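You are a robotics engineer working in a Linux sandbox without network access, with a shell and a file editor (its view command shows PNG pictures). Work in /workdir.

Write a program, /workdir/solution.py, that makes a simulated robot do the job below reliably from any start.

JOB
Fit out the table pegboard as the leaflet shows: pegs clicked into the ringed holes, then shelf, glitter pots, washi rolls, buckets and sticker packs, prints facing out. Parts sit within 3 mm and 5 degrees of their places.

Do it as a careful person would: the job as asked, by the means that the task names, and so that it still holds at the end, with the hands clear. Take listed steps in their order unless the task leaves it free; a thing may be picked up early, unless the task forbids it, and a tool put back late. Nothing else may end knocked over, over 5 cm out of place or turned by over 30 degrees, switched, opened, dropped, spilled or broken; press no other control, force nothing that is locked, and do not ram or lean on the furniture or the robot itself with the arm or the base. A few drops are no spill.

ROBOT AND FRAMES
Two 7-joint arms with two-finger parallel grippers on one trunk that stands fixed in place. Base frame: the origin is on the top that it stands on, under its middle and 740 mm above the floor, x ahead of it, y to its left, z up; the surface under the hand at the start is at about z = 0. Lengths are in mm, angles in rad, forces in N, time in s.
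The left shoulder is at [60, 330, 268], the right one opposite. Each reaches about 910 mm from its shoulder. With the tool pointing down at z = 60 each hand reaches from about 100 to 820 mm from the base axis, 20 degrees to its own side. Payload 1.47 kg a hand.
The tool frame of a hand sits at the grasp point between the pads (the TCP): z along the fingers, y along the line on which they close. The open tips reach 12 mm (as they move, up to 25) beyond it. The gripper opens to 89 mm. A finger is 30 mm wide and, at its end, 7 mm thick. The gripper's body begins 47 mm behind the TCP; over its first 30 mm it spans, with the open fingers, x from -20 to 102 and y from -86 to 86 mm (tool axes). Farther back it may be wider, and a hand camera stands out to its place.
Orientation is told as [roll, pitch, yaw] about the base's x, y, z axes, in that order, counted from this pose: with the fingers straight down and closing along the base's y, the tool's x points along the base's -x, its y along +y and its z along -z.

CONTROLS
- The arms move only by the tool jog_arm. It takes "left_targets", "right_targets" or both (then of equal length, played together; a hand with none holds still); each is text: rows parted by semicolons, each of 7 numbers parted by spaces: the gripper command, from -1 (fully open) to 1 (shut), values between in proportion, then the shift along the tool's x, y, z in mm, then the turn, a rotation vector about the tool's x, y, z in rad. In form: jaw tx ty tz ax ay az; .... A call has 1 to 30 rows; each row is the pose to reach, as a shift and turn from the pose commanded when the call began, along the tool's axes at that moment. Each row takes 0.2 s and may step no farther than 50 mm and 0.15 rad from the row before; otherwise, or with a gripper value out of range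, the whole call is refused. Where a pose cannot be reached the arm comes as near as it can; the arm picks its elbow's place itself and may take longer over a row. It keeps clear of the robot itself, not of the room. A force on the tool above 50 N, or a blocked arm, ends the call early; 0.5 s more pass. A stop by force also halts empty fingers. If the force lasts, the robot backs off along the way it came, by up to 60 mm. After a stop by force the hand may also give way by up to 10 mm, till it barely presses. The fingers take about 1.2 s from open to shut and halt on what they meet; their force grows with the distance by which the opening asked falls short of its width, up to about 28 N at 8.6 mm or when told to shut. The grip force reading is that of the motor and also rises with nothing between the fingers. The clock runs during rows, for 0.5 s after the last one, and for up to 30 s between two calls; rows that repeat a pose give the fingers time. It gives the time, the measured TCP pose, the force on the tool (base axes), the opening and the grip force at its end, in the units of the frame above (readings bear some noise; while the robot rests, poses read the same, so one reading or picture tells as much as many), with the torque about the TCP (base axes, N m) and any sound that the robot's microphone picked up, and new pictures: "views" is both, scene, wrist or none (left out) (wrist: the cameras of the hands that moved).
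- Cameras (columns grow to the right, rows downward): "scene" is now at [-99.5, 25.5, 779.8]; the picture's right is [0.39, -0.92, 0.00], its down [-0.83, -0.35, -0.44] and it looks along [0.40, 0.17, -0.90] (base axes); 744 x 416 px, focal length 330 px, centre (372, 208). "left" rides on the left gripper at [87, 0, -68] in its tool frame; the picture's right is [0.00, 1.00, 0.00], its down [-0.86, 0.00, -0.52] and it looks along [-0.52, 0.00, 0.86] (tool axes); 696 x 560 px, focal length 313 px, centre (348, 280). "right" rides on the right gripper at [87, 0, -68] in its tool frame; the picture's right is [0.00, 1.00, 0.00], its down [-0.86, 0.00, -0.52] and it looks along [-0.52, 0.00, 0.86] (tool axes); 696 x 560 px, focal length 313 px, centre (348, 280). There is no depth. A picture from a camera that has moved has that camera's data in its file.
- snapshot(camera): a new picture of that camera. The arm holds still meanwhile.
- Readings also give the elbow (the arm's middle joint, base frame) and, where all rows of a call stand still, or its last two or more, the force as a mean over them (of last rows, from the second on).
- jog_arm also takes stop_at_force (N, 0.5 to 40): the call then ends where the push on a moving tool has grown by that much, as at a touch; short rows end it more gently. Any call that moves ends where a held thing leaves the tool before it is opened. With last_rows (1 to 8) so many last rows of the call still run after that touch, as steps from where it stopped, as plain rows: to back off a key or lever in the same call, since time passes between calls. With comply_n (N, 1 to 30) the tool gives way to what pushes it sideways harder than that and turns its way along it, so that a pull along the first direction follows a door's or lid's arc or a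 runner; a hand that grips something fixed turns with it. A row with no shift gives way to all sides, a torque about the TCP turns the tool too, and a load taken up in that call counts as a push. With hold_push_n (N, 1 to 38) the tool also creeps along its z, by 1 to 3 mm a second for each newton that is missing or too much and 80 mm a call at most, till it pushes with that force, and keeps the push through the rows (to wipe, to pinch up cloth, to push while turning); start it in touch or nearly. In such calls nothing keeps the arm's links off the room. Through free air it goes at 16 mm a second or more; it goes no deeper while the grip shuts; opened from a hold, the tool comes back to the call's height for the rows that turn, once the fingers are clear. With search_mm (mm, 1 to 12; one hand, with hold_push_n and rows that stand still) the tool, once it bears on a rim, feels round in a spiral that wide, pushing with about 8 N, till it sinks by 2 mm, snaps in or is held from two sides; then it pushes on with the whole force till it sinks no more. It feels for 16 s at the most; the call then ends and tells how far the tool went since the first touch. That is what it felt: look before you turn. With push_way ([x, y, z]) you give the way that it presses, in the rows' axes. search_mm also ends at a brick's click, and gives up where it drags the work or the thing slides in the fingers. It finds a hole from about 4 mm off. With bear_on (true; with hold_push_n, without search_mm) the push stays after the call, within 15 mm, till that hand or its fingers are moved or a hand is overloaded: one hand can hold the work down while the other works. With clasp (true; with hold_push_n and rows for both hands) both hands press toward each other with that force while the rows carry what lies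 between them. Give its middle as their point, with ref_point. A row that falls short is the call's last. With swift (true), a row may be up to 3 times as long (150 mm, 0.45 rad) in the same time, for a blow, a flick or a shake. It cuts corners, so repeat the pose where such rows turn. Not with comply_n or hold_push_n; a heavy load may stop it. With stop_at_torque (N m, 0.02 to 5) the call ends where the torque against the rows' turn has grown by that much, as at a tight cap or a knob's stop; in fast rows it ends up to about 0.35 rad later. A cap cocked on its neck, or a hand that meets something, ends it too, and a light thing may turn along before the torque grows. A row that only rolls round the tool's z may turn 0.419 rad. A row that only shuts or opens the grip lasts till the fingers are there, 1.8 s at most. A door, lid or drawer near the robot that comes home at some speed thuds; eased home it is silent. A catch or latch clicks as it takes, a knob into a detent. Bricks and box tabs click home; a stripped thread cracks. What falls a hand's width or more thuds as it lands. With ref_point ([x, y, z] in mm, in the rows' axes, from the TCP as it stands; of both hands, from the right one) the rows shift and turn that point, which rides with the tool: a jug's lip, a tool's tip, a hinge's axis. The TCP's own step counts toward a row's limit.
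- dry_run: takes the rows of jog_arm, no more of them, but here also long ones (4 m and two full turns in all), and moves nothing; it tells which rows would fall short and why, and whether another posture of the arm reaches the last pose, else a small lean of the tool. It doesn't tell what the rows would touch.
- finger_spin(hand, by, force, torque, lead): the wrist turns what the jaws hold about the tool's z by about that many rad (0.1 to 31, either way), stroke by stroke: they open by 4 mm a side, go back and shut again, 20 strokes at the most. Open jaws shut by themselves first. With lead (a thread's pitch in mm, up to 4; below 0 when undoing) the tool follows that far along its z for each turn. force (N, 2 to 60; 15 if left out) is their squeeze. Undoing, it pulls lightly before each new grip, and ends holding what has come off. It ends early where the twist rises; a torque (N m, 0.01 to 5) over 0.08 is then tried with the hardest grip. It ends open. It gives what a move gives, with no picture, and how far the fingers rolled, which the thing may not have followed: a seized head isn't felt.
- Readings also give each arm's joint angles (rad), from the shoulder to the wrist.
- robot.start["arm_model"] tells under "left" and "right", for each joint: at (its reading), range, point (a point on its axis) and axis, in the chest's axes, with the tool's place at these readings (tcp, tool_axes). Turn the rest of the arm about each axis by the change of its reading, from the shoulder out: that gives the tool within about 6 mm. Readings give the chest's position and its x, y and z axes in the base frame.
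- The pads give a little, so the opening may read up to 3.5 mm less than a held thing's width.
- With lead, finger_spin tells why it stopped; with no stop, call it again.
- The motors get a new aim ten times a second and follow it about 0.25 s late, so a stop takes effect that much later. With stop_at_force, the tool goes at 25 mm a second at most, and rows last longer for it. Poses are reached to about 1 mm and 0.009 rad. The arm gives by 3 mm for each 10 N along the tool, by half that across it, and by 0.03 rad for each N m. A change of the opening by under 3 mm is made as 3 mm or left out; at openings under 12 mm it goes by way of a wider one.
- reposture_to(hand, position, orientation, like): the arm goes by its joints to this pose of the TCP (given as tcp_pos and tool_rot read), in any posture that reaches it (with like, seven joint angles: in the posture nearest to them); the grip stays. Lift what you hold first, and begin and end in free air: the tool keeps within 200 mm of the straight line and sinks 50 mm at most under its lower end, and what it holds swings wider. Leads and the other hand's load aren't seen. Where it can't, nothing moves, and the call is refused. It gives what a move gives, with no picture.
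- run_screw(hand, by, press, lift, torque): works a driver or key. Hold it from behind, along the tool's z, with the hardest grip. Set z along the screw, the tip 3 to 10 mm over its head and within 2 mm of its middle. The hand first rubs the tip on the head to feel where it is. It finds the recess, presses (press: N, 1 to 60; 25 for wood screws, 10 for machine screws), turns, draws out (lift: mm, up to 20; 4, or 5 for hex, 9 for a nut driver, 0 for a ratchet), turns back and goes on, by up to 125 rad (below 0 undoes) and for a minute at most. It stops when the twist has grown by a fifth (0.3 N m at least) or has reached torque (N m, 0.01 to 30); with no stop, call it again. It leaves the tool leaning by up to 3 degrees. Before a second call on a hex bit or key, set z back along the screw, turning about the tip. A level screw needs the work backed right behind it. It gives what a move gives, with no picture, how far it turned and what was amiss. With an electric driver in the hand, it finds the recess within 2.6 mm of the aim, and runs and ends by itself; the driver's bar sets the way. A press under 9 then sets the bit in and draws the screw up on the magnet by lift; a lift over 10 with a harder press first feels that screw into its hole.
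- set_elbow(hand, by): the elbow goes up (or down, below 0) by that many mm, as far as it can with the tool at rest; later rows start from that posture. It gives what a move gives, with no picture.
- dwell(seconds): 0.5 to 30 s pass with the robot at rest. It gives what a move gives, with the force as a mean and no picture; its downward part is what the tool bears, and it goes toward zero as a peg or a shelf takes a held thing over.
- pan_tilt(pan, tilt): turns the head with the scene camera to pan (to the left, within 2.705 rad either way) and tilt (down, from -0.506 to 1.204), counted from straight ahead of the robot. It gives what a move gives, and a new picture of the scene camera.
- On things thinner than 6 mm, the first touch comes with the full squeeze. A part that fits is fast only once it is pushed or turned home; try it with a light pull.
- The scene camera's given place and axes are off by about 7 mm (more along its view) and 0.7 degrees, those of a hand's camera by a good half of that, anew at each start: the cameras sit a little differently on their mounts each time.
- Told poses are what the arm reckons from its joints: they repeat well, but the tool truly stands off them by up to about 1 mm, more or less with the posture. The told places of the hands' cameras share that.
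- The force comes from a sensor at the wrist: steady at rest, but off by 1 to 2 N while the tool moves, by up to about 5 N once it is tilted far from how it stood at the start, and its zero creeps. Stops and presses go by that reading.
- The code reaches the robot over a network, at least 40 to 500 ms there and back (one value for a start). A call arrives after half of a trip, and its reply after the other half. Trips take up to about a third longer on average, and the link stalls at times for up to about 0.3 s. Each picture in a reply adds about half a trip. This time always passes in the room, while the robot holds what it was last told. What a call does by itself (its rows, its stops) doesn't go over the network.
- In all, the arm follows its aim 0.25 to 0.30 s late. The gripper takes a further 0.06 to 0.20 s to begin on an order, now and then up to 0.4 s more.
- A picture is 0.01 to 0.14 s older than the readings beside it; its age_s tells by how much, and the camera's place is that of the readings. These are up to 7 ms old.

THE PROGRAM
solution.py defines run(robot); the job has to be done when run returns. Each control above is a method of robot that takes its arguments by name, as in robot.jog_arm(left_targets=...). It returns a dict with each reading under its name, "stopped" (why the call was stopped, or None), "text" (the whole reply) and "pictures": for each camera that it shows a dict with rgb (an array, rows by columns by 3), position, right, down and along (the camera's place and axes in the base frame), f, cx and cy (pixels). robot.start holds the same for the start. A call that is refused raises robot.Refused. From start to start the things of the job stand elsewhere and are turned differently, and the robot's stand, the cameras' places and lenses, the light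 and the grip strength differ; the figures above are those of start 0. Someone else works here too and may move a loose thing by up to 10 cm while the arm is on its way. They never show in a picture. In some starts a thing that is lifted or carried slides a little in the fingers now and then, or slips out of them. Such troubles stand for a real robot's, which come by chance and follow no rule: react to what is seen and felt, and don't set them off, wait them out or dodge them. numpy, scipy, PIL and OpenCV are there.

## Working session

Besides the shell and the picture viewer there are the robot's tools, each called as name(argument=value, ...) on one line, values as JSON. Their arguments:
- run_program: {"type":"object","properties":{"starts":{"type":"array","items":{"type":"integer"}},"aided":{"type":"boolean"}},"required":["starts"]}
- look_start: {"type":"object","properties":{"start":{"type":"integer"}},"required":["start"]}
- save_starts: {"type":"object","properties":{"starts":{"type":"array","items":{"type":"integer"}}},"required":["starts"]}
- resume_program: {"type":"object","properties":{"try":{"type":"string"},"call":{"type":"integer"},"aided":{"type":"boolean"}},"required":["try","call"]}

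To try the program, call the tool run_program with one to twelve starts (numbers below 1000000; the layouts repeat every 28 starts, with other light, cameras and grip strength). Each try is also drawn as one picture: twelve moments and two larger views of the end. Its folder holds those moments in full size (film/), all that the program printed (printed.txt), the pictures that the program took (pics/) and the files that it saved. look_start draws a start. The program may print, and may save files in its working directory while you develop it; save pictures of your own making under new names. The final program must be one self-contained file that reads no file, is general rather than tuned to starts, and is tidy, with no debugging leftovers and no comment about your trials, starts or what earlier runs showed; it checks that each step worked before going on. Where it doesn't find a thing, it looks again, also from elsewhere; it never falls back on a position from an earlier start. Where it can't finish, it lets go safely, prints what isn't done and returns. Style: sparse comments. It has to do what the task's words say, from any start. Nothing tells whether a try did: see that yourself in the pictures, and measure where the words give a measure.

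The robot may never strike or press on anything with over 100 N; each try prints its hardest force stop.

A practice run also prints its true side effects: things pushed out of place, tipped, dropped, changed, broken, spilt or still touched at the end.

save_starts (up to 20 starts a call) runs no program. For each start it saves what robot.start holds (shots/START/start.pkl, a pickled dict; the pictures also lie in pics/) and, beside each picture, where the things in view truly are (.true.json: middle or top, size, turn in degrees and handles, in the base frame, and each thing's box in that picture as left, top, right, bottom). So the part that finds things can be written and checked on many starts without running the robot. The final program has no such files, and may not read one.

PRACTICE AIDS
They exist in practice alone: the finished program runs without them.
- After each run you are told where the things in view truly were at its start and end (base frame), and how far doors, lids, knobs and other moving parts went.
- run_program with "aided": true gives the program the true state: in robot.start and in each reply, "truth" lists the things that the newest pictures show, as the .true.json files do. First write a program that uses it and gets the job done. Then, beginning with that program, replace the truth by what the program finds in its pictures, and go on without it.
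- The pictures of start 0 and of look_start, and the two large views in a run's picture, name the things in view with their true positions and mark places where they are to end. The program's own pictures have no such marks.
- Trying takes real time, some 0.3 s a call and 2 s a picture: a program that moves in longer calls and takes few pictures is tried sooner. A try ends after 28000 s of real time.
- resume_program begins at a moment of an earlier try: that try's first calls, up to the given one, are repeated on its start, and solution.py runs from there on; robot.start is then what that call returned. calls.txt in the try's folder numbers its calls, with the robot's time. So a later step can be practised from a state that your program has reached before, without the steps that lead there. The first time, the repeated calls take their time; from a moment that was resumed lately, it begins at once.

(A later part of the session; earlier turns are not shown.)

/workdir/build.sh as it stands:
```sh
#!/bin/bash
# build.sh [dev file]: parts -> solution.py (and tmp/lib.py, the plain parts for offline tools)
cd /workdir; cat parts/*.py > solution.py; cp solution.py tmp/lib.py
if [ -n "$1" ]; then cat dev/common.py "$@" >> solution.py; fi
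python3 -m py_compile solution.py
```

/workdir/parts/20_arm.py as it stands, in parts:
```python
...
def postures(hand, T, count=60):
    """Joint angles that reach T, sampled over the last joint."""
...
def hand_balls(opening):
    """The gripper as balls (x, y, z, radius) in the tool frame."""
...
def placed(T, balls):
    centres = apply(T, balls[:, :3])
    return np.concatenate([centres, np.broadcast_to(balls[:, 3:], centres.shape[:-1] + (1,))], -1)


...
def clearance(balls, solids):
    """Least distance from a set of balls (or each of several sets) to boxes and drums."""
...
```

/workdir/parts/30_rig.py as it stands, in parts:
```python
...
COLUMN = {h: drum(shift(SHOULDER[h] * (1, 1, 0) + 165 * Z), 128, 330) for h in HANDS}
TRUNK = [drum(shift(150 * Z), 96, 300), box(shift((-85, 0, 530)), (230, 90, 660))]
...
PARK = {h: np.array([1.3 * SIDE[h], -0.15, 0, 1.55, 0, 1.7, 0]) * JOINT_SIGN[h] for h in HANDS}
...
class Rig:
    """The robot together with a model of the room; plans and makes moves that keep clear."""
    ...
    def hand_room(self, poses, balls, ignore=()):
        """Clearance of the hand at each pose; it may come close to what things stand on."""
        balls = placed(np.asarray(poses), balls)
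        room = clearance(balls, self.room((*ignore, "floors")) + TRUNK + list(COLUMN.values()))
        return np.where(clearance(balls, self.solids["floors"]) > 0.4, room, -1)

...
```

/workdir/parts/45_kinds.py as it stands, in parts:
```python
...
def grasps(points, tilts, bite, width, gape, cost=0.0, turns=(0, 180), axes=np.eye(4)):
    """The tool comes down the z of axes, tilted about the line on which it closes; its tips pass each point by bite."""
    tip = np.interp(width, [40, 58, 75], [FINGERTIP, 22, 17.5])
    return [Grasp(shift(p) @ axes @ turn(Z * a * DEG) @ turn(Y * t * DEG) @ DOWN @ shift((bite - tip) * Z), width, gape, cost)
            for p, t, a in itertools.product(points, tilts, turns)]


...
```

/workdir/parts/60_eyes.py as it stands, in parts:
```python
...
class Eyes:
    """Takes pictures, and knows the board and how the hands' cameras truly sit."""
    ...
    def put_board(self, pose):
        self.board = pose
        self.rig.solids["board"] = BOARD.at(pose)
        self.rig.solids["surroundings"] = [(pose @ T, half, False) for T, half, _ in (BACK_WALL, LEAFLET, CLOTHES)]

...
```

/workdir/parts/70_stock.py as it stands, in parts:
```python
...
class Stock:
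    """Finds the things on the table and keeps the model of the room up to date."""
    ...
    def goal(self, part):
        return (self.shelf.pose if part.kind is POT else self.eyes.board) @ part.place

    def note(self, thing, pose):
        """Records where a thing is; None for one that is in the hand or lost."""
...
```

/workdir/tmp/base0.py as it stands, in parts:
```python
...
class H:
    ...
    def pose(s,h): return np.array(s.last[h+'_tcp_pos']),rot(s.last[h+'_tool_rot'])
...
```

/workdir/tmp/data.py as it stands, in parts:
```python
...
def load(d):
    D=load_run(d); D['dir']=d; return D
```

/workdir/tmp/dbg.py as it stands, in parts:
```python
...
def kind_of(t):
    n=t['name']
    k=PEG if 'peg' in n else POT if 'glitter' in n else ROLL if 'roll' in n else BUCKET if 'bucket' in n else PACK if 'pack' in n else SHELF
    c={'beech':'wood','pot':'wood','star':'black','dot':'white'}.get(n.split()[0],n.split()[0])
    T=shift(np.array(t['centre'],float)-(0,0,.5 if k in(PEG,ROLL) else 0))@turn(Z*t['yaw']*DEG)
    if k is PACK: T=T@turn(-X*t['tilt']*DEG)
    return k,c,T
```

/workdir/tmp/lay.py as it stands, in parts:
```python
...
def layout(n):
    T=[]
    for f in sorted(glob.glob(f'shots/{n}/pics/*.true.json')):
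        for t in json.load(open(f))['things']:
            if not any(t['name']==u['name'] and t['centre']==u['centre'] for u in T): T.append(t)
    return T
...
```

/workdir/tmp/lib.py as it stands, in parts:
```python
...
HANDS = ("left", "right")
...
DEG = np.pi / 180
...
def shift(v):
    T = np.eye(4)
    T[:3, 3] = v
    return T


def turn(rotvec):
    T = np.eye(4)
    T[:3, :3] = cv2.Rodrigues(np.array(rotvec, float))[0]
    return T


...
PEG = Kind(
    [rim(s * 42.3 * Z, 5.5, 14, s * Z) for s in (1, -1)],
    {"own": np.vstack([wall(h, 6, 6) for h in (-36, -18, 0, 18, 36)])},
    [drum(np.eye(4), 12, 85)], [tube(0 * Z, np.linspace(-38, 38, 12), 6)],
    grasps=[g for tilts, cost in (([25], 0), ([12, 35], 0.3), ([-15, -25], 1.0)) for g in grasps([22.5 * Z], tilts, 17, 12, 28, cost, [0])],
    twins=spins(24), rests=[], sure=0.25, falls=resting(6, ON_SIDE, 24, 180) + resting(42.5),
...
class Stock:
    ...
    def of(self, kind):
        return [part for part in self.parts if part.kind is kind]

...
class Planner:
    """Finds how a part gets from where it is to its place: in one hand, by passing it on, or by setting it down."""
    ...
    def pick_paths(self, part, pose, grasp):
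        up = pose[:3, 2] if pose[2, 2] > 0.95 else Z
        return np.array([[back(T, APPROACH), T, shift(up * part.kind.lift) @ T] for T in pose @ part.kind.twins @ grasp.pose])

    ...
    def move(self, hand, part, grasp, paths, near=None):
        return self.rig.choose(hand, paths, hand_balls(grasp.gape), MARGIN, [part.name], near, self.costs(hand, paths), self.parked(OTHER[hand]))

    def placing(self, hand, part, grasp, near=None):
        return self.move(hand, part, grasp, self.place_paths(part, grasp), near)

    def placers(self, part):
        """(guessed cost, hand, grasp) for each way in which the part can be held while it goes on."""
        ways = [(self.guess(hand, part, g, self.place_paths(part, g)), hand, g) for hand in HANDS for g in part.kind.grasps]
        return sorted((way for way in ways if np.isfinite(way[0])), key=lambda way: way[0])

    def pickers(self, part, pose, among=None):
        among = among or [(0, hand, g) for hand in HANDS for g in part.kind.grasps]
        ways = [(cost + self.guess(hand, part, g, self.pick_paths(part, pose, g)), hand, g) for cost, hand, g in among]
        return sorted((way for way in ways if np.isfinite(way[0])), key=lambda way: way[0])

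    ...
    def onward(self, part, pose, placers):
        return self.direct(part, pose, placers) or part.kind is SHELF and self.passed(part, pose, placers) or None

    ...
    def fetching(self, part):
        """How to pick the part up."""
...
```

View /workdir/start0/pics/000_scene.png

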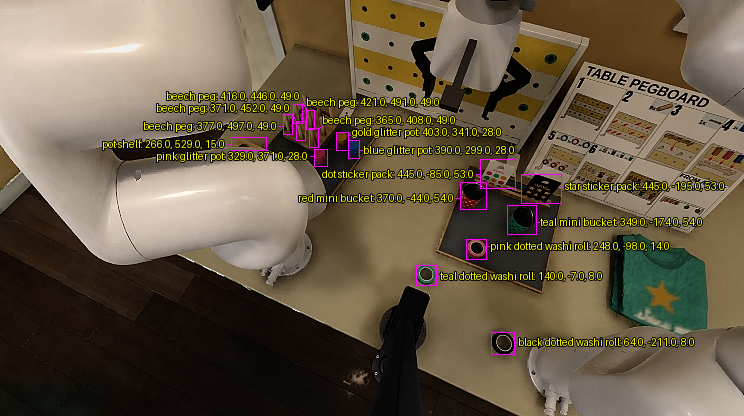

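```bash
cd /workdir && rm dev/state.py && for f in tmp/pl.py tmp/sv.py tmp/data.py tmp/dbg.py tmp/lay.py tmp/rs.py tmp/mkres.py; do echo "#### $f"; cat $f; done
```

```text
#### tmp/pl.py
from sv import *
kinds=sys.argv[1].split(',')
for n in map(int,sys.argv[2:]):
    rig,eyes,S=world(n); P=Planner(rig,S); o=f'{n} yc{eyes.board[1,3]:.0f}:'
    for p in S.parts:
        if p.pose is None: continue
        if kinds==['all'] or any(k in p.name for k in kinds):
            t0=time.time(); pl=P.fetching(p)
            how='-' if not pl else 'S' if pl.cost>10 and not P.onward(p,p.pose,P.placers(p)) else ''
            o+=f' {p.name.replace(" ","")[:7]} '+(f'{how}{pl.hand[0]}{pl.cost:.1f}g{[g is pl.grasp for g in p.kind.grasps].index(True)}' if pl else 'NONE')+f'({time.time()-t0:.0f}s)'
        S.note(p,S.goal(p))
    print(o,flush=True)
#### tmp/sv.py
from dbg import *
from lay import layout
def mk(D):
    class R: start=dict(D['shots'][-1]['now'])
    rig=Rig(R); eyes=Eyes.__new__(Eyes); eyes.rig=rig; eyes.mount=D['mount']; eyes.white=D['white']; eyes.told=D['told']; eyes.put_board(D['board']); return rig,eyes
def world(n):
    st=pickle.load(open(f'shots/{n}/start.pkl','rb'))
    class R: start=st
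    rig=Rig(R); eyes=Eyes(rig); eyes.put_board(pickle.load(open('tmp/boards.pkl','rb'))[n]); S=Stock(rig,eyes); L=layout(n)
    for h in HANDS: rig.now={**rig.now,h+'_joint angles':list(PARK[h])}
    pegs=[t for t in L if 'peg' in t['name']]; B=shift((*pegs[4]['centre'][:2],6))@turn(Z*(pegs[4]['yaw']-90)*DEG)
    S.note(S.block,B); S.note(S.trays[0],B@shift((-57.5,-45,-6)))
    for p,s in zip(S.of(PEG),SOCKETS): S.note(p,B@shift(s+42.5*Z))
    pk=[t for t in L if 'pack' in t['name']]; c=np.mean([t['centre'] for t in pk],0); K=shift((c[0],c[1],6))@turn(Z*pk[0]['yaw']*DEG)@shift((0,-4,0))
    S.note(S.rack,K); S.note(S.trays[1],K@turn(Z*np.pi/2)@shift((-101,0,-6)))
    for t in L:
        k,c,T=kind_of(t)
        if k is not PEG: S.note([p for p in S.of(k) if p.colour==c][0],T)
    return rig,eyes,S
#### tmp/data.py
from dbg import *
import glob
RUNS=sorted(glob.glob('runs/02[2-9]_start*')+glob.glob('runs/013_start*'))
def things_at(D,i):
    """latest truth for non-peg parts as of view i"""
    last={}
    for s in D['shots'][:i+1]:
        for t in s['truth'] or []:
            if any(k in t['name'] for k in('glitter','roll','bucket','pack','shelf')): last[t['name']]=t
    return last
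def true_trays(D):
    from lay import layout
    ts=[t for s in D['shots'][:11] for t in s['truth'] or []]
    n=int(D['dir'].split('start')[1])%28; L=layout(n)
    pegs=[t for t in L if 'peg' in t['name']]; B=shift((*pegs[4]['centre'][:2],6))@turn(Z*(pegs[4]['yaw']-90)*DEG)
    pk=[t for t in L if 'pack' in t['name']]; c=np.mean([t['centre'] for t in pk],0); K=shift((c[0],c[1],6))@turn(Z*(pk[0]['yaw']+90)*DEG)
    return B@shift((-60,-45,-6)),K@shift((-100,0,-6))
def load(d):
    D=load_run(d); D['dir']=d; return D
#### tmp/dbg.py
import sys,json,pickle,time; sys.path.insert(0,'.'); sys.path.insert(0,'tmp')
from lib import *
from PIL import Image
np.set_printoptions(suppress=True,precision=2,linewidth=170)
def body_of(now):
    class R: start=now
    r=Rig(R); return np.vstack([r.body(h) for h in HANDS])
def draw(view,items,mask=True,sc=1):
    im=cv2.resize(view.rgb.copy(),None,fx=sc,fy=sc,interpolation=cv2.INTER_CUBIC)
    if mask:
        m=cv2.resize((view.body_depth<9000).astype(np.uint8),None,fx=CELL*sc,fy=CELL*sc,interpolation=cv2.INTER_NEAREST)
        cv2.drawContours(im,cv2.findContours(m,cv2.RETR_LIST,cv2.CHAIN_APPROX_NONE)[0],-1,(0,160,255),1)
    for shape,T,*c in items:
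        _,_,uv,n,seen=(v[0] for v in view.trace(shape,(inv(view.pose)@T)[None]))
        for p in uv[seen]: cv2.circle(im,tuple(((p*sc-.5)*16).astype(int).tolist()),14,c[0] if c else (255,0,255),-1,cv2.LINE_AA,4)
    return im
def sheet(ims,cols,out='tmp/m0.png',sc=1):
    h=max(i.shape[0] for i in ims);w=max(i.shape[1] for i in ims);M=np.zeros((h*-(-len(ims)//cols),w*cols,3),np.uint8)
    for k,i in enumerate(ims): M[h*(k//cols):h*(k//cols)+i.shape[0],w*(k%cols):w*(k%cols)+i.shape[1]]=i
    Image.fromarray(cv2.resize(M,None,fx=sc,fy=sc,interpolation=cv2.INTER_AREA)).save(out)
def load_run(d):
    D=pickle.load(open(d+'/shots.pkl','rb'))
    def view(i):
        s=D['shots'][i];T=s['told']
        p=dict(position=T[:3,3],along=T[:3,2],right=T[:3,0],f=s['f'],cx=s['centre'][0],cy=s['centre'][1],rgb=cv2.imdecode(s['jpg'],1))
        return View(p,s['camera'],D['mount'][s['camera']],D['white'][s['camera']],body_of(s['now']))
    D['view']=view;return D
def kind_of(t):
    n=t['name']
    k=PEG if 'peg' in n else POT if 'glitter' in n else ROLL if 'roll' in n else BUCKET if 'bucket' in n else PACK if 'pack' in n else SHELF
    c={'beech':'wood','pot':'wood','star':'black','dot':'white'}.get(n.split()[0],n.split()[0])
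    T=shift(np.array(t['centre'],float)-(0,0,.5 if k in(PEG,ROLL) else 0))@turn(Z*t['yaw']*DEG)
    if k is PACK: T=T@turn(-X*t['tilt']*DEG)
    return k,c,T
#### tmp/lay.py
import json,glob,numpy as np
def layout(n):
    T=[]
    for f in sorted(glob.glob(f'shots/{n}/pics/*.true.json')):
        for t in json.load(open(f))['things']:
            if not any(t['name']==u['name'] and t['centre']==u['centre'] for u in T): T.append(t)
    return T
if __name__=='__main__':
    for n in range(28):
        T=layout(n); g=lambda s:[t for t in T if s in t['name']]
        pk=np.mean([t['centre'] for t in g('pack')],0); pg=np.array([t['centre'] for t in g('peg')])
        f=lambda ts,yaw=False:' '.join('%d,%d'%(t['centre'][0],t['centre'][1])+('/%d'%t['yaw'] if yaw else '')+('t' if t['foot_top_z'][0]>3 else '') for t in ts)
        print(n,'pegs',len(pg),pg.mean(0)[:2].round().astype(int).tolist(),int(g('peg')[0]['yaw']),'rack',pk[:2].round().astype(int).tolist(),int(g('pack')[0]['yaw']),'| sh',f(g('shelf'),1),'| pots',f(g('glitter')),'| rolls',f(g('roll')),'| bk',f(g('bucket'),1))
#### tmp/rs.py
from dbg import *
import re
def at_state(run,key,call=None):
    """job with the state saved before part key; joints as at call"""
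    D=load_run('runs/'+run); st=D['states'][key]; call=call or st['calls']
    now=dict([s for s in D['shots'] if s['call']<=call][-1]['now'])
    for l in open(f'runs/{run}/log.txt'):
        m=re.match(r'#(\d+) ',l)
        if m and int(m[1])<=call:
            for h,w,q in re.findall(r' ([lr]):\[.*?\] F\[.*?\] w([\d.]+) q(\[.*?\])',l):
                h=dict(l='left',r='right')[h]; now[h+'_joint angles']=eval(q); now[h+'_opening']=float(w)
                T=links(h,eval(q))[3]; now[h+'_tcp_pos']=T[:3,3]; now[h+'_tool_rot']=Rotation.from_matrix(T[:3,:3]@LEVEL_TOOL).as_euler('xyz')
    class R: start=now
    Eyes.__init__=lambda s,r:setattr(s,'rig',r)
    job=Job(R); restore(job,st); return job,D
def restore(job,st):
    if len(st['things'])==24: st['things']=st['things'][:2]+st['things'][4:]
    s=job.stock; e=job.eyes; e.mount=st['mount']; e.white=st['white']; e.told=st['told']; e.sightings=st.get('sightings',[]); e.put_board(st['board']); job.rig.asked=st['asked']
    for t,(p,d) in zip([*s.trays,*s.parts],st['things']): s.note(t,p); t.done=d
#### tmp/mkres.py
import sys,pickle,base64
D=pickle.load(open(f'runs/{sys.argv[1]}/shots.pkl','rb')); st=D['states'][sys.argv[2]]
open('dev/state.py','w').write(f"import base64 as _b\nRESUME=_pickle.loads(_b.b64decode({base64.b64encode(pickle.dumps(st))!r}))\n")
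print('resume at call',st['calls'])
```

```bash
cd /workdir && for f in tmp/show.py tmp/hand.py tmp/ev.py tmp/mv.py tmp/tl.py tmp/ih.py; do echo "#### $f"; cat $f; done; ls runs | tail -12; ls runs/023* | head -20
```

```text
#### tmp/show.py
from dbg import *
# show.py run cols scale views...
D=load_run(sys.argv[1]); K={t.name:t.kind for t in leaflet()}; ims=[]
for a in sys.argv[4:]:
    i=int(a.rstrip('n')); v=D['view'](i); items=[]
    if not a.endswith('n'):
        for m in D['shots'][i].get('marks',[]):
            if m.get('prior') is not None: items.append((K[m['name']],m['prior'],(0,255,255)))
            if m.get('pose') is not None: items.append((K[m['name']],m['pose']))
    im=draw(v,items,mask=not a.endswith('n')); cv2.putText(im,a,(5,20),0,.7,(255,0,255),2); ims.append(im)
sheet(ims,int(sys.argv[2]),sc=float(sys.argv[3]))
#### tmp/hand.py
from dbg import *
# hand.py cols x0 x1 y0 y1 scale run:view ...
cols,x0,x1,y0,y1,sc=map(int,sys.argv[1:7]); K={t.name:t.kind for t in leaflet()}; ims=[]; R={}
for a in sys.argv[7:]:
    run,i=a.split(':'); i=int(i)
    if run not in R: R[run]=load_run('runs/'+run)
    D=R[run]; v=D['view'](i); v.rgb=(255*(v.rgb/255)**.55).astype(np.uint8)
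    items=[(K[m['name']],m['pose'],(0,255,255)) for m in D['shots'][i].get('marks',[]) if 'pose' in m]
    im=draw(v,items,mask=False,sc=sc)[y0*sc:y1*sc,x0*sc:x1*sc].copy(); cv2.putText(im,a.split('start')[1],(2,16),0,.6,(255,0,255),2); ims.append(im)
sheet(ims,cols)
#### tmp/ev.py
import sys,re
# ev.py run : table of events per part
import glob
for d in sorted(glob.glob(f'runs/{sys.argv[1]}_start*')):
    o=[];cur=None
    for l in open(d+'/log.txt'):
        if not l.startswith('>>>'): continue
        l=l[4:].rstrip()
        if not l.startswith(' '): cur=' '.join(l.split()[:2]); continue
        m=re.search(r'^  (\w+).*? v(\d+).*est-true \[(.*?)\] yaw (\S+) tilt (\S+)',l)
        if m and m[1] in('lifted','measure'):
            e=[float(x) for x in m[3].split()]
            if sum(x*x for x in e)**.5>3: o.append(f'{cur} {m[1][0]}{m[2]} {e} t{m[5]}')
        if 'seat' in l and 'snap' not in l: o.append(f'{cur} {l.strip()[:60]}')
        if 'peck' in l: o.append(f'{cur} {l.strip()[:26]}')
    print(d, ' | '.join(o))
#### tmp/mv.py
import pickle,sys,glob,numpy as np
for d in sorted(glob.glob(f'runs/{sys.argv[1]}_start*')):
    D=pickle.load(open(d+'/shots.pkl','rb')); last={}; o=[]
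    for i,s in enumerate(D['shots']):
        busy=[m['name'] for m in s.get('marks',[])]
        for t in s['truth'] or []:
            n=t['name']; c=np.array(t['centre'])
            if n=='beech peg': continue
            if n in last and np.linalg.norm(c-last[n][1])>4 and c[2]<70 and last[n][1][2]<70:
                o.append(f"{n} v{last[n][0]}->v{i} t{s['now']['time']:.0f} {last[n][1]}->{c} yaw {last[n][2]}->{t['yaw']} (at {busy[:1]})")
            last[n]=(i,c,t['yaw'])
    print(d); [print('   ',x) for x in o]
#### tmp/tl.py
import sys,re
# tl.py run 'marker' before after : compact log
L=open(f'runs/{sys.argv[1]}/log.txt').read().split('\n')
i=[k for k,l in enumerate(L) if sys.argv[2] in l][int(sys.argv[5]) if len(sys.argv)>5 else 0]
for l in L[max(i-int(sys.argv[3]),0):i+int(sys.argv[4])+1]:
    if 'dwell' in l[:12] or 'snapshot' in l[:16]: continue
    l=re.sub(r"'position': \[.*?\], 'orientation': \[.*?\], ","",l)
    l=re.sub(r'(-?\d+\.\d\d)\d+',r'\1',l).replace("'",'').replace('_targets','').replace('jog_arm ','').replace(', ',' ')
    print(l[:300])
#### tmp/ih.py
from sur import *
import collections
R=collections.defaultdict(list); kinds=sys.argv[1].split(','); K={t.name:t for t in leaflet()}
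SIG=np.array([4,0.3,4,0.01,0.12,0.01])
for d in [r for r in RUNS if '023' in r or '022' in r]:
    D=load(d)
    for i,s in enumerate(D['shots']):
        for m in s.get('marks',[]):
            if m['what']!='measure' or not any(k in m['name'] for k in kinds): continue
            rig,eyes,S=world(D,i); v=D['view'](i); p=K[m['name']]; tool=rig.tool(s['camera'])
            if norm(tool[:3,3]-m['prior'][:3,3])>80: continue
            L,pose=relocate(p.kind,p.colour,m['prior'],[v],SIG,tool)
            near=fit(p.kind,m['prior'],[v],SIG/8,tool,(1.5,1,0.8)); L0=likeness(p.kind,p.colour,near[None],[v])[0]
            ts=[t for t in s['truth'] if norm(np.array(t['centre'])-pose[:3,3])<25 and t['name'].split()[-1] in m['name']]
            e=lambda T:(T[:3,3]-ts[0]['centre'])@tool[:3,:3] if ts else np.full(3,np.nan)
            dd,da=gap(pose,m['prior']); kn=m['name'].split()[-1] if p.kind is not PEG else 'peg'
            R[kn].append((L,L0,dd,da/DEG,*e(pose),*e(m['prior'])))
            if dd>2.5 or da>3*DEG or norm(e(pose))>2.6: print(d[-10:],i,m['name'],f'L{L:.2f} L0 {L0:.2f} moved {dd:.1f} {da/DEG:.0f}d err',e(pose).round(1),'nominal err',e(m['prior']).round(1))
for k,a in R.items():
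    a=np.array(a); print(k,len(a),'L',np.percentile(a[:,0],[0,10,50]),'moved',np.percentile(a[:,2],[50,75]),np.percentile(a[:,3],[50,75]),'bias',np.nanmedian(a[:,4:7],0),'sd',np.nanstd(a[:,4:7],0),'nominal',np.nanmedian(a[:,7:],0))
021_start0
022_start0
022_start2
022_start8
023_start30
023_start33
023_start37
023_start38
023_start39
023_start43
023_start44
023_start46
runs/023_start30:
calls.txt
film
film.png
log.txt
pics
printed.txt
shots.pkl
solution.py

runs/023_start33:
calls.txt
film
film.png
log.txt
pics
printed.txt
shots.pkl
solution.py
```

View /workdir/runs/023_start43/film.png

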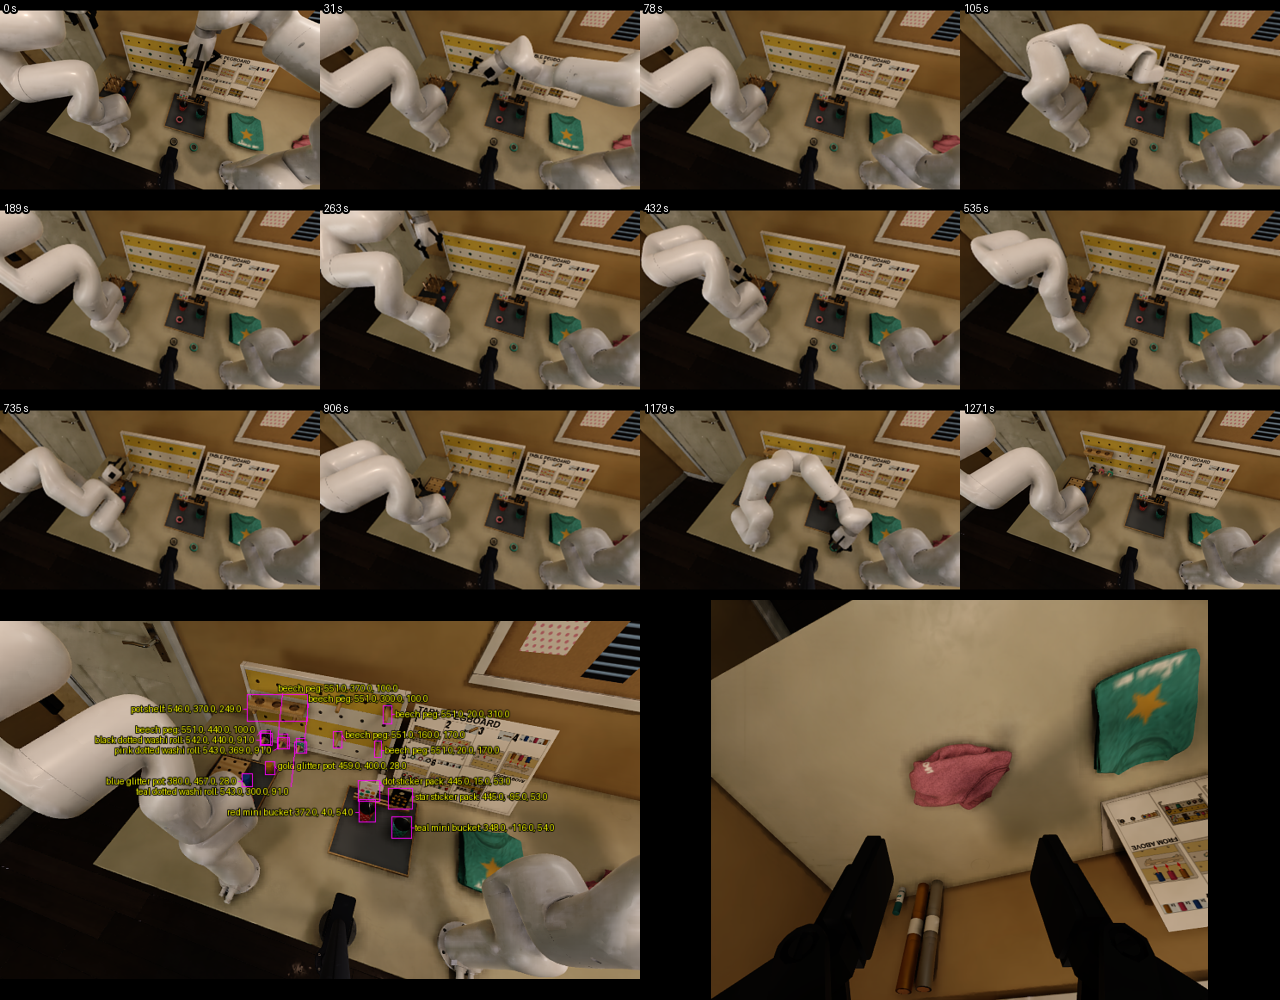

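```bash
cd /workdir && grep '>>>' runs/023_start43/log.txt | cut -c1-190 | tail -62; python3 -c "
import json;d=json.load(open('shots/0/pics/000_scene.true.json'));print(d.keys() if isinstance(d,dict) else 0);[print(t) for t in d['things'][:3]]"
```

```text
>>> peg 8 t786 #314 left cost 2.7
>>>   confirm peg 8 v47 True L0.46 moved [ 0.2  0.  -0. ] -
>>>   lifted v48 w 11.8 -
>>>   sighted [ 0.3 -0.1 -0.3] board [576.2 229.7] 21
>>>   measure v49 slide [ 0. -0. -0.  0. -0. -0.] w 11.5 -
>>>   seat [ 3.5 -1.2 -1.1] [-1.3 -0.3 -0.8] ['ent since the first touch: [12.2, -1.2, -0.6]', 'heard: snap']
>>>   sighted [-0.  -0.3 -0.3] board [576.2 229.7] 22
>>>   check v50 L0.41 est-goal [ 0.3 -0.1 -0.2] -
>>> peg 9 t841 #344 left cost 2.3
>>>   confirm peg 9 v51 True L0.33 moved [0.2 0.3 0. ] -
>>>   lifted v52 w 11.8 -
>>>   sighted [-0.1 -0.2 -0.2] board [576.2 229.7] 23
>>>   measure v53 slide [ 0. -0. -0.  0. -0. -0.] w 11.8 -
>>>   seat [ 4.6 -1.4 -0.1] [-1.4  0.4 -1.1] [' went since the first touch: [6.2, -1.2, 0.1]', 'heard: snap']
>>>   sighted [-0.1 -0.1 -0.4] board [576.2 229.7] 24
>>>   check v54 L0.52 est-goal [-0.6 -0.3 -0.2] -
>>> shelf t895 #372 left cost 9.6
>>>   confirm shelf v55 True L0.86 moved [ 0.1 -0.3  1.2] est-true [ 0.2  0.3 -1.4] yaw 98.0 tilt 1
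>>>   lifted v56 w 54.4 est-true [ 0.3 -0.4 -1.5] yaw 97.0 tilt 1
>>>   measure v57 slide [ 0.5 -0.2 -0.3 -0.2 -0.   0.5] w 54.0 est-true [-0.6 -0.6 -0.8] yaw -1.0 tilt 0
>>>   sighted [0. 0. 0.] board [576.2 229.7] 24
>>>   measure v59 slide [-0.5  0.1  0.1  0.2  1.5 -0.3] w 14.8 est-true [-0.6 -0.3  0.3] yaw -90.0 tilt 1
>>>   sighted [-0.1 -0.5  0. ] board [576.3 229.7] 25
>>>   check v60 L0.59 est-goal [ 3.5  0.7 -0.5] est-true [1.8 0.3 0.2] yaw -89.0 tilt 1
>>> gold pot t985 #412 left cost 4.7
>>>   confirm gold pot v61 False L0.50 moved [0. 0. 0.] est-true [ 2.1 -1.3 -6.1] yaw 78.0 tilt 0
>>> TROUBLE gold pot it is not where it was
>>> pink pot t1017 #426 left cost 2.8
>>>   confirm pink pot v62 False L0.46 moved [0. 0. 0.] est-true [-0.2 -0.9 -5.9] yaw -26.0 tilt 0
>>> TROUBLE pink pot it is not where it was
>>> blue pot t1022 #430 left cost 2.5
>>>   confirm blue pot v63 False L0.43 moved [0. 0. 0.] est-true [ 0.7 -0.1 -5.7] yaw 167.0 tilt 0
>>> TROUBLE blue pot it is not where it was
>>> black roll t1026 #434 left cost 5.9
>>>   confirm black roll v64 True L0.91 moved [-1.1 -0.7 -0.1] est-true [ 1.2 -0.5 -0.4] yaw 140.0 tilt 0
>>>   lifted v65 w 43.3 est-true [ 0.9 -1.3 -0.4] yaw 139.0 tilt 0
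>>>   sighted [ 0.3 -0.2 -0.8] board [576.3 229.6] 26
>>>   measure v66 slide [-0.8 -0.   1.4 -0.1  0.5  0. ] w 43.3 est-true [ 1.8 -1.  -0.8] yaw -90.0 tilt 90
>>>   sighted [ 0.5 -0.3 -0.8] board [576.3 229.6] 27
>>>   check v67 L0.62 est-goal [-0.7 -0.  -0.2] est-true [ 1.1 -0.4  0.1] yaw -90.0 tilt 90
>>> pink roll t1077 #463 right cost 5.6
>>>   confirm pink roll v68 True L0.84 moved [-0.   0.3  0.1] est-true [ 1.6  0.1 -0.5] yaw -117.0 tilt 0
>>>   lifted v69 w 44.0 est-true [-0.6 -0.   0.2] yaw -117.0 tilt 1
>>>   sighted [0. 0. 0.] board [576.3 229.6] 27
>>>   measure v70 slide [ 0.9  0.   1.2 -0.1  0.2  0. ] w 44.0 est-true [ 1.4 -0.4 -0.4] yaw 90.0 tilt 90
>>>   sighted [0. 0. 0.] board [576.3 229.6] 27
>>>   check v71 L0.77 est-goal [ 0.7 -0.4 -0.7] est-true [ 1.5  0.2 -0.5] yaw 89.0 tilt 90
>>> teal roll t1133 #491 left cost 6.3
>>>   confirm teal roll v72 True L0.90 moved [-2.4 -0.2  0. ] est-true [-0.3 -0.9 -0.7] yaw -113.0 tilt 0
>>>   lifted v73 w 43.7 est-true [-1.1  0.3  0.2] yaw -113.0 tilt 0
>>>   sighted [ 0.3  0.2 -0.3] board [576.3 229.6] 28
>>>   measure v74 slide [ 0.   0.2  0.8  0.1 -1.1  0. ] w 43.7 est-true [ 1.2  0.  -0.3] yaw -90.0 tilt 90
>>>   sighted [-0.1  0.1 -0.7] board [576.3 229.6] 29
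>>>   check v75 L0.86 est-goal [-0.5 -0.4 -0.7] est-true [ 0.3 -0.8 -0.5] yaw -87.0 tilt 91
>>> teal bucket t1206 #527 left cost 3.8
>>>   confirm teal bucket v76 False L0.49 moved [0. 0. 0.] est-true [1.6 0.2 0.1] yaw -109.0 tilt 0
>>> TROUBLE teal bucket it is not where it was
>>> red bucket t1217 #533 right cost 3.7
>>>   confirm red bucket v77 True L0.57 moved [0.1 0.2 0. ] est-true [ 1.6  0.1 -0.1] yaw 29.0 tilt 0
>>> TROUBLE red bucket the fingers missed it
>>> TROUBLE star pack no way to pick it up
>>> TROUBLE dot pack no way to pick it up
dict_keys(['time_s', 'things'])
{'name': 'pot shelf', 'centre': [266.0, 529.0, 15.0], 'size': [190.0, 54.0, 23.0], 'yaw': -96.0, 'tilt': 2, 'foot_top_z': [1.0, 29.0], 'box': [231, 137, 266, 150]}
{'name': 'gold glitter pot', 'centre': [403.0, 341.0, 28.0], 'size': [30.0, 30.0, 44.0], 'yaw': -8.0, 'tilt': 0, 'foot_top_z': [6.0, 50.0], 'box': [336, 132, 348, 150]}
{'name': 'pink glitter pot', 'centre': [329.0, 371.0, 28.0], 'size': [30.0, 30.0, 44.0], 'yaw': 72.0, 'tilt': 0, 'foot_top_z': [6.0, 50.0], 'box': [314, 149, 327, 166]}
```

```bash
cd /workdir && cat > tmp/sv.py <<'E'
from dbg import *
from lay import layout
def mk(D):
    class R: start=dict(D['shots'][-1]['now'])
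    rig=Rig(R); eyes=Eyes.__new__(Eyes); eyes.rig=rig; eyes.mount=D['mount']; eyes.white=D['white']; eyes.told=D['told']; eyes.put_board(D['board']); return rig,eyes
def world(n):
    st=pickle.load(open(f'shots/{n}/start.pkl','rb'))
    class R: start=st
    rig=Rig(R); eyes=Eyes(rig); B=pickle.load(open('tmp/boards.pkl','rb'))[n]
    eyes.put_board(shift((576 if B[0,3]>551 else 526,B[1,3],100))); S=Stock(rig,eyes); L=layout(n)
    for h in HANDS: rig.now={**rig.now,h+'_joint angles':list(PARK[h])}
    pegs=[t for t in L if 'peg' in t['name']]; B=shift((*pegs[4]['centre'][:2],6))@turn(Z*(pegs[4]['yaw']-90)*DEG)
    pk=[t for t in L if 'pack' in t['name']]; c=np.mean([t['centre'] for t in pk],0); K=shift((c[0],c[1],6))@turn(Z*(pk[0]['yaw']+90)*DEG)
    S.note(S.peg_tray,B@shift((-60,-45,-6))); S.note(S.rack_tray,K@shift((-100,0,-6)))
    for t in L:
        k,c,T=kind_of(t)
        if k is not PEG: S.note([p for p in S.of(k) if p.colour==c][0],T)
    return rig,eyes,S
E
cat > tmp/pl.py <<'E'
from sv import *
kinds=sys.argv[1].split(',')
for n in map(int,sys.argv[2:]):
    rig,eyes,S=world(n); P=Planner(rig,S); o=f'{n} x{eyes.board[0,3]:.0f} yc{eyes.board[1,3]:.0f}:'
    for p in S.parts:
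        if p.pose is None: continue
        if kinds==['all'] or any(k in p.name for k in kinds):
            t0=time.time(); pl=P.fetching(p)
            how='-' if not pl else '' if P.placing(pl.hand,p,pl.grasp) else 'S' if pl.cost>10 and not P.onward(p,p.pose,P.placers(p)) else 'H'
            o+=f' {p.name.replace(" ","")[:7]} '+(f'{how}{pl.hand[0]}{pl.cost:.1f}g{[g is pl.grasp for g in p.kind.grasps].index(True)}' if pl else 'NONE')+f'({time.time()-t0:.0f}s)'
        p.socket=None; S.note(p,S.goal(p))
    print(o,flush=True)
E
./build.sh; export OMP_NUM_THREADS=1; (python3 tmp/pl.py shelf,roll 7 12 14 21 & python3 tmp/pl.py shelf,roll 1 13 3 6; wait); python3 tmp/lay.py | grep -E '^(7|12|14|21|1|13|3|6) '
```

```text
7 x526 yc-120: shelf NONE(1s) blackro r6.9g2(0s) pinkrol r12.2g4(0s)
1 x576 yc130: shelf Hl10.9g7(1s) blackro r11.6g2(0s) pinkrol l5.5g3(1s) tealrol l4.2g1(0s)
12 x576 yc130: shelf NONE(0s) blackro r8.3g2(1s) pinkrol r4.9g1(1s) tealrol l4.9g1(0s)
14 x576 yc80: shelf NONE(0s) blackro l7.1g4(0s) pinkrol l5.8g1(0s) tealrol r12.1g3(0s)
21 x576 yc30: shelf NONE(0s) blackro l6.1g2(0s) pinkrol l4.8g1(0s) tealrol l3.5g0(0s)
13 x576 yc230: shelf Hl12.4g9(3s) blackro NONE(0s) pinkrol l7.0g3(1s) tealrol r5.0g1(0s)
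3 x576 yc130: shelf Hr12.2g5(1s) blackro l9.0g3(1s) pinkrol r7.8g2(1s) tealrol l4.7g1(0s)
6 x576 yc-70: shelf Hr8.4g7(0s) blackro l4.7g1(0s) pinkrol l3.3g2(0s) tealrol r10.5g1(0s)
1 pegs 5 [378, 454] 90 rack [445, -140] -90 | sh 216,476/-168 | pots 499,265 335,325t 443,350t | rolls 181,-233 109,-118 265,-127t | bk 326,-236/-68t 358,-91/-54t
3 pegs 5 [374, 437] 95 rack [448, -124] -89 | sh 235,444/102 | pots 461,315t 336,272t 388,281t | rolls 146,-213 184,-54 255,-206t | bk 370,-221/32t 387,-23/41t
6 pegs 5 [380, 244] 85 rack [450, -343] -88 | sh 163,162/10 | pots 439,131t 325,159t 319,214t | rolls 161,-210 263,-286t 185,-287 | bk 373,-445/145t 385,-301/13t
7 pegs 6 [316, 172] 94 rack [395, -390] -90 | sh 197,257/76 | pots 395,58t 281,24t 248,85t | rolls 212,-397t 187,-290t | bk 326,-407/123t 288,-308/71t
12 pegs 5 [360, 458] 79 rack [445, -140] -90 | sh 216,356/82 | pots 413,342t 299,469t 497,260 | rolls 80,-157 260,-106t 110,-49 | bk 347,-158/150t 357,-59/151t
13 pegs 5 [382, 554] 90 rack [442, -40] -90 | sh 169,464/-27 | pots 458,424t 306,426t 386,412t | rolls 182,26 110,-19 257,-40t | bk 322,-97/93t 313,58/136t
14 pegs 5 [341, 433] 96 rack [445, -190] -90 | sh 204,292/-105 | pots 438,282t 315,281t 419,344t | rolls 266,-293t 232,-181t 85,-235 | bk 361,-233/115t 342,-88/-76t
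21 pegs 5 [372, 328] 72 rack [445, -240] -90 | sh 237,340/69t | pots 406,163t 330,376t 308,327t | rolls 278,-145t 66,-133 248,-221t | bk 362,-324/45t 357,-192/141t
```

```bash
cd /workdir && cat > tmp/pd.py <<'E'
from sv import *
name=sys.argv[1]
for n in map(int,sys.argv[2:]):
    rig,eyes,S=world(n); P=Planner(rig,S)
    for p in S.parts:
        if name in p.name: break
        if p.pose is not None: p.socket=None; S.note(p,S.goal(p))
    gi=lambda g:[x is g for x in p.kind.grasps].index(True)
    print(n,p.pose[:3,3],'placers',[(round(c,1),h[0],gi(g)) for c,h,g in P.placers(p)][:6])
    pk=P.pickers(p,p.pose); print('  pickers',[(round(c,1),h[0],gi(g),bool(P.move(h,p,g,P.pick_paths(p,p.pose,g)))) for c,h,g in pk][:10])
    for i,g in enumerate(p.kind.grasps[:int(12)]):
        paths=P.pick_paths(p,p.pose,g); b=hand_balls(g.gape)
        room=rig.hand_room(paths,b,[p.name]).min(1); k=room.argmax()
        by={nm:round(float(clearance(placed(paths[k],b),gr).min()),1) for nm,gr in {**rig.solids,'col':list(COLUMN.values()),'trunk':TRUNK}.items() if gr and nm!=p.name}
        print('   g',i,'room',room.max().round(1),(room>2).sum(),{a:b for a,b in by.items() if b<6 and a!='floors'},'post',[sum(len(postures(h,T[1])) for T in paths[room>2]) for h in HANDS])
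E
export OMP_NUM_THREADS=1; python3 tmp/pd.py shelf 12 14 7 21; python3 tmp/pd.py 'black roll' 13
```

```text
12 [216. 356.  16.] placers [(np.float64(2.8), 'r', 32), (np.float64(2.8), 'r', 36), (np.float64(2.9), 'r', 35), (np.float64(3.0), 'r', 61), (np.float64(3.2), 'r', 64), (np.float64(3.2), 'r', 33)]
  pickers [(np.float64(3.2), 'r', 10, False), (np.float64(3.2), 'r', 1, False), (np.float64(3.5), 'r', 5, False), (np.float64(3.5), 'r', 14, False), (np.float64(3.7), 'r', 4, False), (np.float64(3.7), 'r', 15, False), (np.float64(3.9), 'r', 8, False), (np.float64(3.9), 'r', 19, False), (np.float64(4.3), 'r', 0, False), (np.float64(4.3), 'r', 11, False)]
   g 0 room 7.1 2 {} post [34, 20]
   g 1 room 7.1 2 {} post [40, 22]
   g 2 room 3.9 2 {'peg tray': 3.9} post [54, 27]
   g 3 room 7.2 2 {} post [36, 20]
   g 4 room 7.2 2 {} post [35, 22]
   g 5 room 3.9 2 {'peg tray': 3.9} post [56, 29]
   g 6 room 1.8 0 {'peg tray': 1.8} post [0, 0]
   g 7 room 5.9 2 {'peg tray': 5.9} post [46, 32]
   g 8 room 5.9 2 {'peg tray': 5.9} post [55, 32]
   g 9 room 1.8 0 {'peg tray': 1.8} post [0, 0]
   g 10 room 7.1 2 {} post [40, 22]
   g 11 room 7.1 2 {} post [34, 20]
14 [204. 292.  16.] placers [(np.float64(2.0), 'r', 32), (np.float64(2.3), 'r', 33), (np.float64(2.5), 'r', 60), (np.float64(2.6), 'l', 39), (np.float64(2.6), 'r', 36), (np.float64(2.8), 'r', 35)]
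  pickers [(np.float64(2.7), 'r', 1, False), (np.float64(2.7), 'r', 10, False), (np.float64(3.0), 'r', 5, False), (np.float64(3.0), 'r', 14, False), (np.float64(3.4), 'r', 4, False), (np.float64(3.4), 'r', 15, False), (np.float64(3.5), 'r', 0, False), (np.float64(3.5), 'r', 11, False), (np.float64(3.6), 'r', 9, True), (np.float64(3.6), 'r', 18, True)]
   g 0 room 6.1 2 {} post [26, 42]
   g 1 room 6.1 2 {} post [24, 42]
   g 2 room 4.2 2 {'peg tray': 4.2} post [65, 49]
   g 3 room 4.7 2 {'col': 4.7} post [24, 45]
   g 4 room 4.7 2 {'col': 4.7} post [20, 45]
   g 5 room 4.2 2 {'peg tray': 4.2} post [71, 57]
   g 6 room 2.4 1 {'peg tray': 2.4} post [21, 108]
   g 7 room 4.7 1 {'peg tray': 4.8, 'col': 4.7} post [33, 0]
   g 8 room 4.7 1 {'peg tray': 4.8, 'col': 4.7} post [36, 0]
   g 9 room 2.4 1 {'peg tray': 2.4} post [26, 113]
   g 10 room 6.1 2 {} post [24, 42]
   g 11 room 6.1 2 {} post [26, 42]
7 [197. 257.  15.] placers [(np.float64(1.9), 'r', 32), (np.float64(2.0), 'r', 33), (np.float64(2.2), 'l', 36), (np.float64(2.4), 'l', 61), (np.float64(2.5), 'l', 33), (np.float64(2.5), 'r', 46)]
  pickers [(np.float64(2.0), 'r', 8, False), (np.float64(2.0), 'r', 19, False), (np.float64(2.4), 'r', 7, False), (np.float64(2.4), 'r', 16, False), (np.float64(2.5), 'r', 15, False), (np.float64(2.5), 'r', 4, False), (np.float64(2.6), 'r', 1, False), (np.float64(2.6), 'r', 10, False), (np.float64(3.0), 'r', 5, True), (np.float64(3.0), 'r', 14, True)]
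   g 0 room 6.4 2 {} post [36, 50]
   g 1 room 6.4 2 {} post [34, 46]
   g 2 room 9.6 2 {} post [55, 59]
   g 3 room 7.6 2 {} post [33, 52]
   g 4 room 7.6 2 {} post [31, 52]
   g 5 room 9.6 2 {} post [59, 66]
   g 6 room 17.5 2 {} post [54, 113]
   g 7 room 13.7 1 {} post [29, 78]
   g 8 room 13.7 1 {} post [34, 79]
   g 9 room 17.5 2 {} post [62, 115]
   g 10 room 6.4 2 {} post [34, 46]
   g 11 room 6.4 2 {} post [36, 50]
21 [237. 340.  18.] placers [(np.float64(2.1), 'r', 32), (np.float64(2.3), 'l', 39), (np.float64(2.3), 'r', 33), (np.float64(2.5), 'r', 46), (np.float64(2.5), 'l', 40), (np.float64(2.7), 'r', 60)]
  pickers [(np.float64(2.7), 'r', 1, False), (np.float64(2.7), 'r', 10, False), (np.float64(3.1), 'r', 14, False), (np.float64(3.1), 'r', 5, False), (np.float64(3.7), 'r', 4, False), (np.float64(3.7), 'r', 15, False), (np.float64(3.7), 'r', 13, False), (np.float64(3.7), 'r', 2, False), (np.float64(3.8), 'r', 0, False), (np.float64(3.8), 'r', 11, False)]
   g 0 room 8.1 2 {} post [64, 19]
   g 1 room 8.1 2 {} post [68, 20]
   g 2 room 4.3 2 {'peg tray': 4.3} post [49, 26]
   g 3 room 4.3 2 {'peg tray': 4.3} post [53, 19]
   g 4 room 4.3 2 {'peg tray': 4.3} post [60, 25]
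   g 5 room 4.3 2 {'peg tray': 4.3} post [58, 32]
   g 6 room 1.0 0 {'peg tray': 1.0} post [0, 0]
   g 7 room 1.0 0 {'peg tray': 1.0, 'blue pot': 4.1} post [0, 0]
   g 8 room 1.0 0 {'peg tray': 1.0, 'blue pot': 4.1} post [0, 0]
   g 9 room 1.0 0 {'peg tray': 1.0} post [0, 0]
   g 10 room 8.1 2 {} post [68, 20]
   g 11 room 8.1 2 {} post [64, 19]
13 [182.   26.    7.5] placers [(np.float64(2.7), 'l', 4), (np.float64(2.8), 'l', 2), (np.float64(2.9), 'l', 3), (np.float64(3.0), 'l', 1), (np.float64(3.1), 'l', 0), (np.float64(4.3), 'l', 5)]
  pickers []
   g 0 room 0.8 0 {'rack tray': 0.8} post [0, 0]
   g 1 room 1.2 0 {'rack tray': 1.4, 'trunk': 1.2} post [0, 0]
   g 2 room 1.4 0 {'rack tray': 1.4} post [0, 0]
   g 3 room 0.2 0 {'rack tray': 0.2} post [0, 0]
   g 4 room 0.6 0 {'rack tray': 4.5, 'trunk': 0.6} post [0, 0]
   g 5 room -1.0 0 {'rack tray': -0.3} post [0, 0]
```

```bash
cd /workdir && python3 tmp/mv.py 023; python3 tmp/mv.py 022; for r in 33 46; do echo == $r; grep -v '^ *#' runs/023_start$r/printed.txt | head -20; done; grep -n '>>>' runs/023_start33/log.txt | sed -n '/shelf t/,$p' | cut -c1-260 | head -12
```

```text
runs/023_start30
runs/023_start33
    pink glitter pot v42->v43 t569 [325. 350.  28.]->[421. 358.  28.] yaw 93.0->-77.0 (at [])
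    black dotted washi roll v45->v46 t601 [ 257. -218.   14.]->[ 257. -218.   68.] yaw 90.0->90.0 (at ['black roll'])
    pink dotted washi roll v49->v50 t648 [ 110. -201.    8.]->[ 109. -201.   62.] yaw -113.0->-113.0 (at ['pink roll'])
    teal dotted washi roll v53->v54 t688 [259. -70.  14.]->[259. -69.  69.] yaw 84.0->85.0 (at ['teal roll'])
    pot shelf v56->v57 t723 [261. 238.  17.]->[197. 205.  17.] yaw 61.0->59.0 (at ['teal bucket'])
runs/023_start37
    folded teal t-shirt v46->v46 t608 [ 330. -305.   31.]->[ 340. -301.   10.] yaw -89.0->-91.0 (at [])
    folded teal t-shirt v46->v47 t610 [ 340. -301.   10.]->[ 330. -305.   31.] yaw -91.0->-89.0 (at ['shelf'])
    folded teal t-shirt v47->v47 t610 [ 330. -305.   31.]->[ 340. -301.   10.] yaw -89.0->-91.0 (at ['shelf'])
    black dotted washi roll v62->v63 t834 [289.  95.  14.]->[288.  95.  69.] yaw 133.0->133.0 (at ['black roll'])
    pink dotted washi roll v66->v67 t883 [111. 133.   8.]->[111. 134.  63.] yaw 44.0->44.0 (at ['pink roll'])
    teal dotted washi roll v70->v71 t938 [101.  16.   8.]->[101.  17.  62.] yaw -142.0->-142.0 (at ['teal roll'])
runs/023_start38
    gold glitter pot v17->v18 t283 [458. 436.  28.]->[453. 435.  28.] yaw 87.0->86.0 (at ['peg 4'])
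    black dotted washi roll v59->v60 t939 [ 136. -160.    8.]->[ 135. -160.   63.] yaw -45.0->-45.0 (at ['black roll'])
    pink dotted washi roll v63->v64 t1019 [237.  42.  14.]->[235.  41.  69.] yaw -152.0->-152.0 (at ['pink roll'])
    teal dotted washi roll v67->v68 t1066 [124.  59.   8.]->[123.  60.  61.] yaw 129.0->130.0 (at ['teal roll'])
    red mini bucket v73->v74 t1184 [349.  32.  54.]->[344.  30.  54.] yaw -23.0->-21.0 (at ['star pack'])
    dot sticker pack v73->v74 t1184 [445.  15.  53.]->[440.  17.  53.] yaw -90.0->-88.0 (at ['star pack'])
runs/023_start39
    black dotted washi roll v64->v65 t968 [ 257. -118.   14.]->[ 257. -118.   68.] yaw 90.0->90.0 (at ['black roll'])
    pink dotted washi roll v68->v69 t1021 [ 99. -57.   8.]->[ 98. -57.  61.] yaw -179.0->-178.0 (at ['pink roll'])
    teal dotted washi roll v72->v73 t1084 [127.  67.   8.]->[128.  68.  62.] yaw -135.0->-135.0 (at ['teal roll'])
    folded teal t-shirt v80->v80 t1207 [ 340. -401.   10.]->[ 330. -405.   31.] yaw -91.0->-89.0 (at ['dot pack'])
runs/023_start43
    black dotted washi roll v64->v65 t1053 [129.   3.   8.]->[129.   3.  63.] yaw 140.0->139.0 (at ['black roll'])
    pink dotted washi roll v68->v69 t1112 [277.   3.  14.]->[279.   3.  68.] yaw -117.0->-117.0 (at ['pink roll'])
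    teal dotted washi roll v72->v73 t1188 [ 133. -116.    8.]->[ 134. -117.   62.] yaw -113.0->-113.0 (at ['teal roll'])
runs/023_start44
    black dotted washi roll v65->v66 t880 [  86. -198.    8.]->[  86. -197.   62.] yaw 141.0->141.0 (at ['black roll'])
    pink dotted washi roll v69->v70 t924 [156. -79.   8.]->[155. -79.  62.] yaw 5.0->5.0 (at ['pink roll'])
    teal dotted washi roll v73->v74 t962 [ 252. -221.   14.]->[ 252. -221.   68.] yaw 154.0->154.0 (at ['teal roll'])
runs/023_start46
    black dotted washi roll v44->v45 t630 [ 208. -398.   14.]->[ 208. -397.   68.] yaw -112.0->-111.0 (at ['black roll'])
    pink dotted washi roll v48->v49 t703 [ 207. -312.   14.]->[ 209. -312.   69.] yaw 90.0->90.0 (at ['pink roll'])
    teal dotted washi roll v52->v53 t766 [  63. -463.    8.]->[  62. -463.   63.] yaw 49.0->50.0 (at ['teal roll'])
    teal mini bucket v55->v56 t833 [ 332. -434.   54.]->[ 277. -431.   54.] yaw 130.0->122.0 (at ['teal bucket'])
    teal mini bucket v57->v58 t857 [ 277. -432.   54.]->[ 279. -428.   54.] yaw 123.0->124.0 (at ['star pack'])
runs/022_start0
runs/022_start2
runs/022_start8
== 33
TROUBLE peg 5 it is not where it was
TROUBLE peg 6 it is not where it was
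   !! the left arm did not get through (stopped in row 14 (left hand): the held thing left the tool; the commanded pose is now the measured one) [47.42  0.71] call 272
TROUBLE shelf the left arm did not get through (stopped in row 14 (left hand): the held thing left the tool; the commanded pose is now the measured one)
TROUBLE teal bucket the fingers missed it
TROUBLE red bucket the fingers missed it
TROUBLE star pack it is not where it was
== 46
TROUBLE peg 7 it is not where it was
TROUBLE shelf the right arm does not take the posture
TROUBLE teal bucket it is not where it was
TROUBLE red bucket the fingers missed it
TROUBLE star pack it is not where it was
315:>>> shelf t518 #251 left cost 9.0
328:>>>   confirm shelf v41 True L0.89 moved [-2.  -0.1  1. ] est-true [-1.2 -0.5 -0.2] yaw 114.0 tilt 2
337:>>>   lifted v42 w 54.0 est-true [-1.5 -0.5 -0.9] yaw 114.0 tilt 2
339:>>> TROUBLE shelf the left arm did not get through (stopped in row 14 (left hand): the held thing left the tool; the commanded pose is now the measured one)
340:>>> opening 42.2  joints allow a turn about the tool's z of: [4.538, -4.014]
351:>>> dropped view 43 [{'name': 'pot shelf', 'centre': [261.0, 238.0, 17.0], 'size': [190.0, 54.0, 23.0], 'yaw': 61.0, 'tilt': 4, 'foot_top_z': [0.0, 35.0]}]
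356:>>> dropped view 44 [{'name': 'pot shelf', 'centre': [261.0, 238.0, 17.0], 'size': [190.0, 54.0, 23.0], 'yaw': 61.0, 'tilt': 4, 'foot_top_z': [0.0, 35.0]}]
357:>>> black roll t576 #282 left cost 9.5
364:>>>   confirm black roll v45 True L0.84 moved [-0.7  1.6  0. ] est-true [ 0.1  0.4 -0.7] yaw 90.0 tilt 0
373:>>>   lifted v46 w 44.0 est-true [-0.3  0.4  0.1] yaw 90.0 tilt 0
378:>>>   sighted [0. 0. 0.] board [574.5 129.7] 20
379:>>>   measure v47 slide [ 1.8  0.  -1.2  0.  -2.1  0. ] w 44.0 est-true [-2.7  0.4 -0.6] yaw 90.0 tilt 90
```

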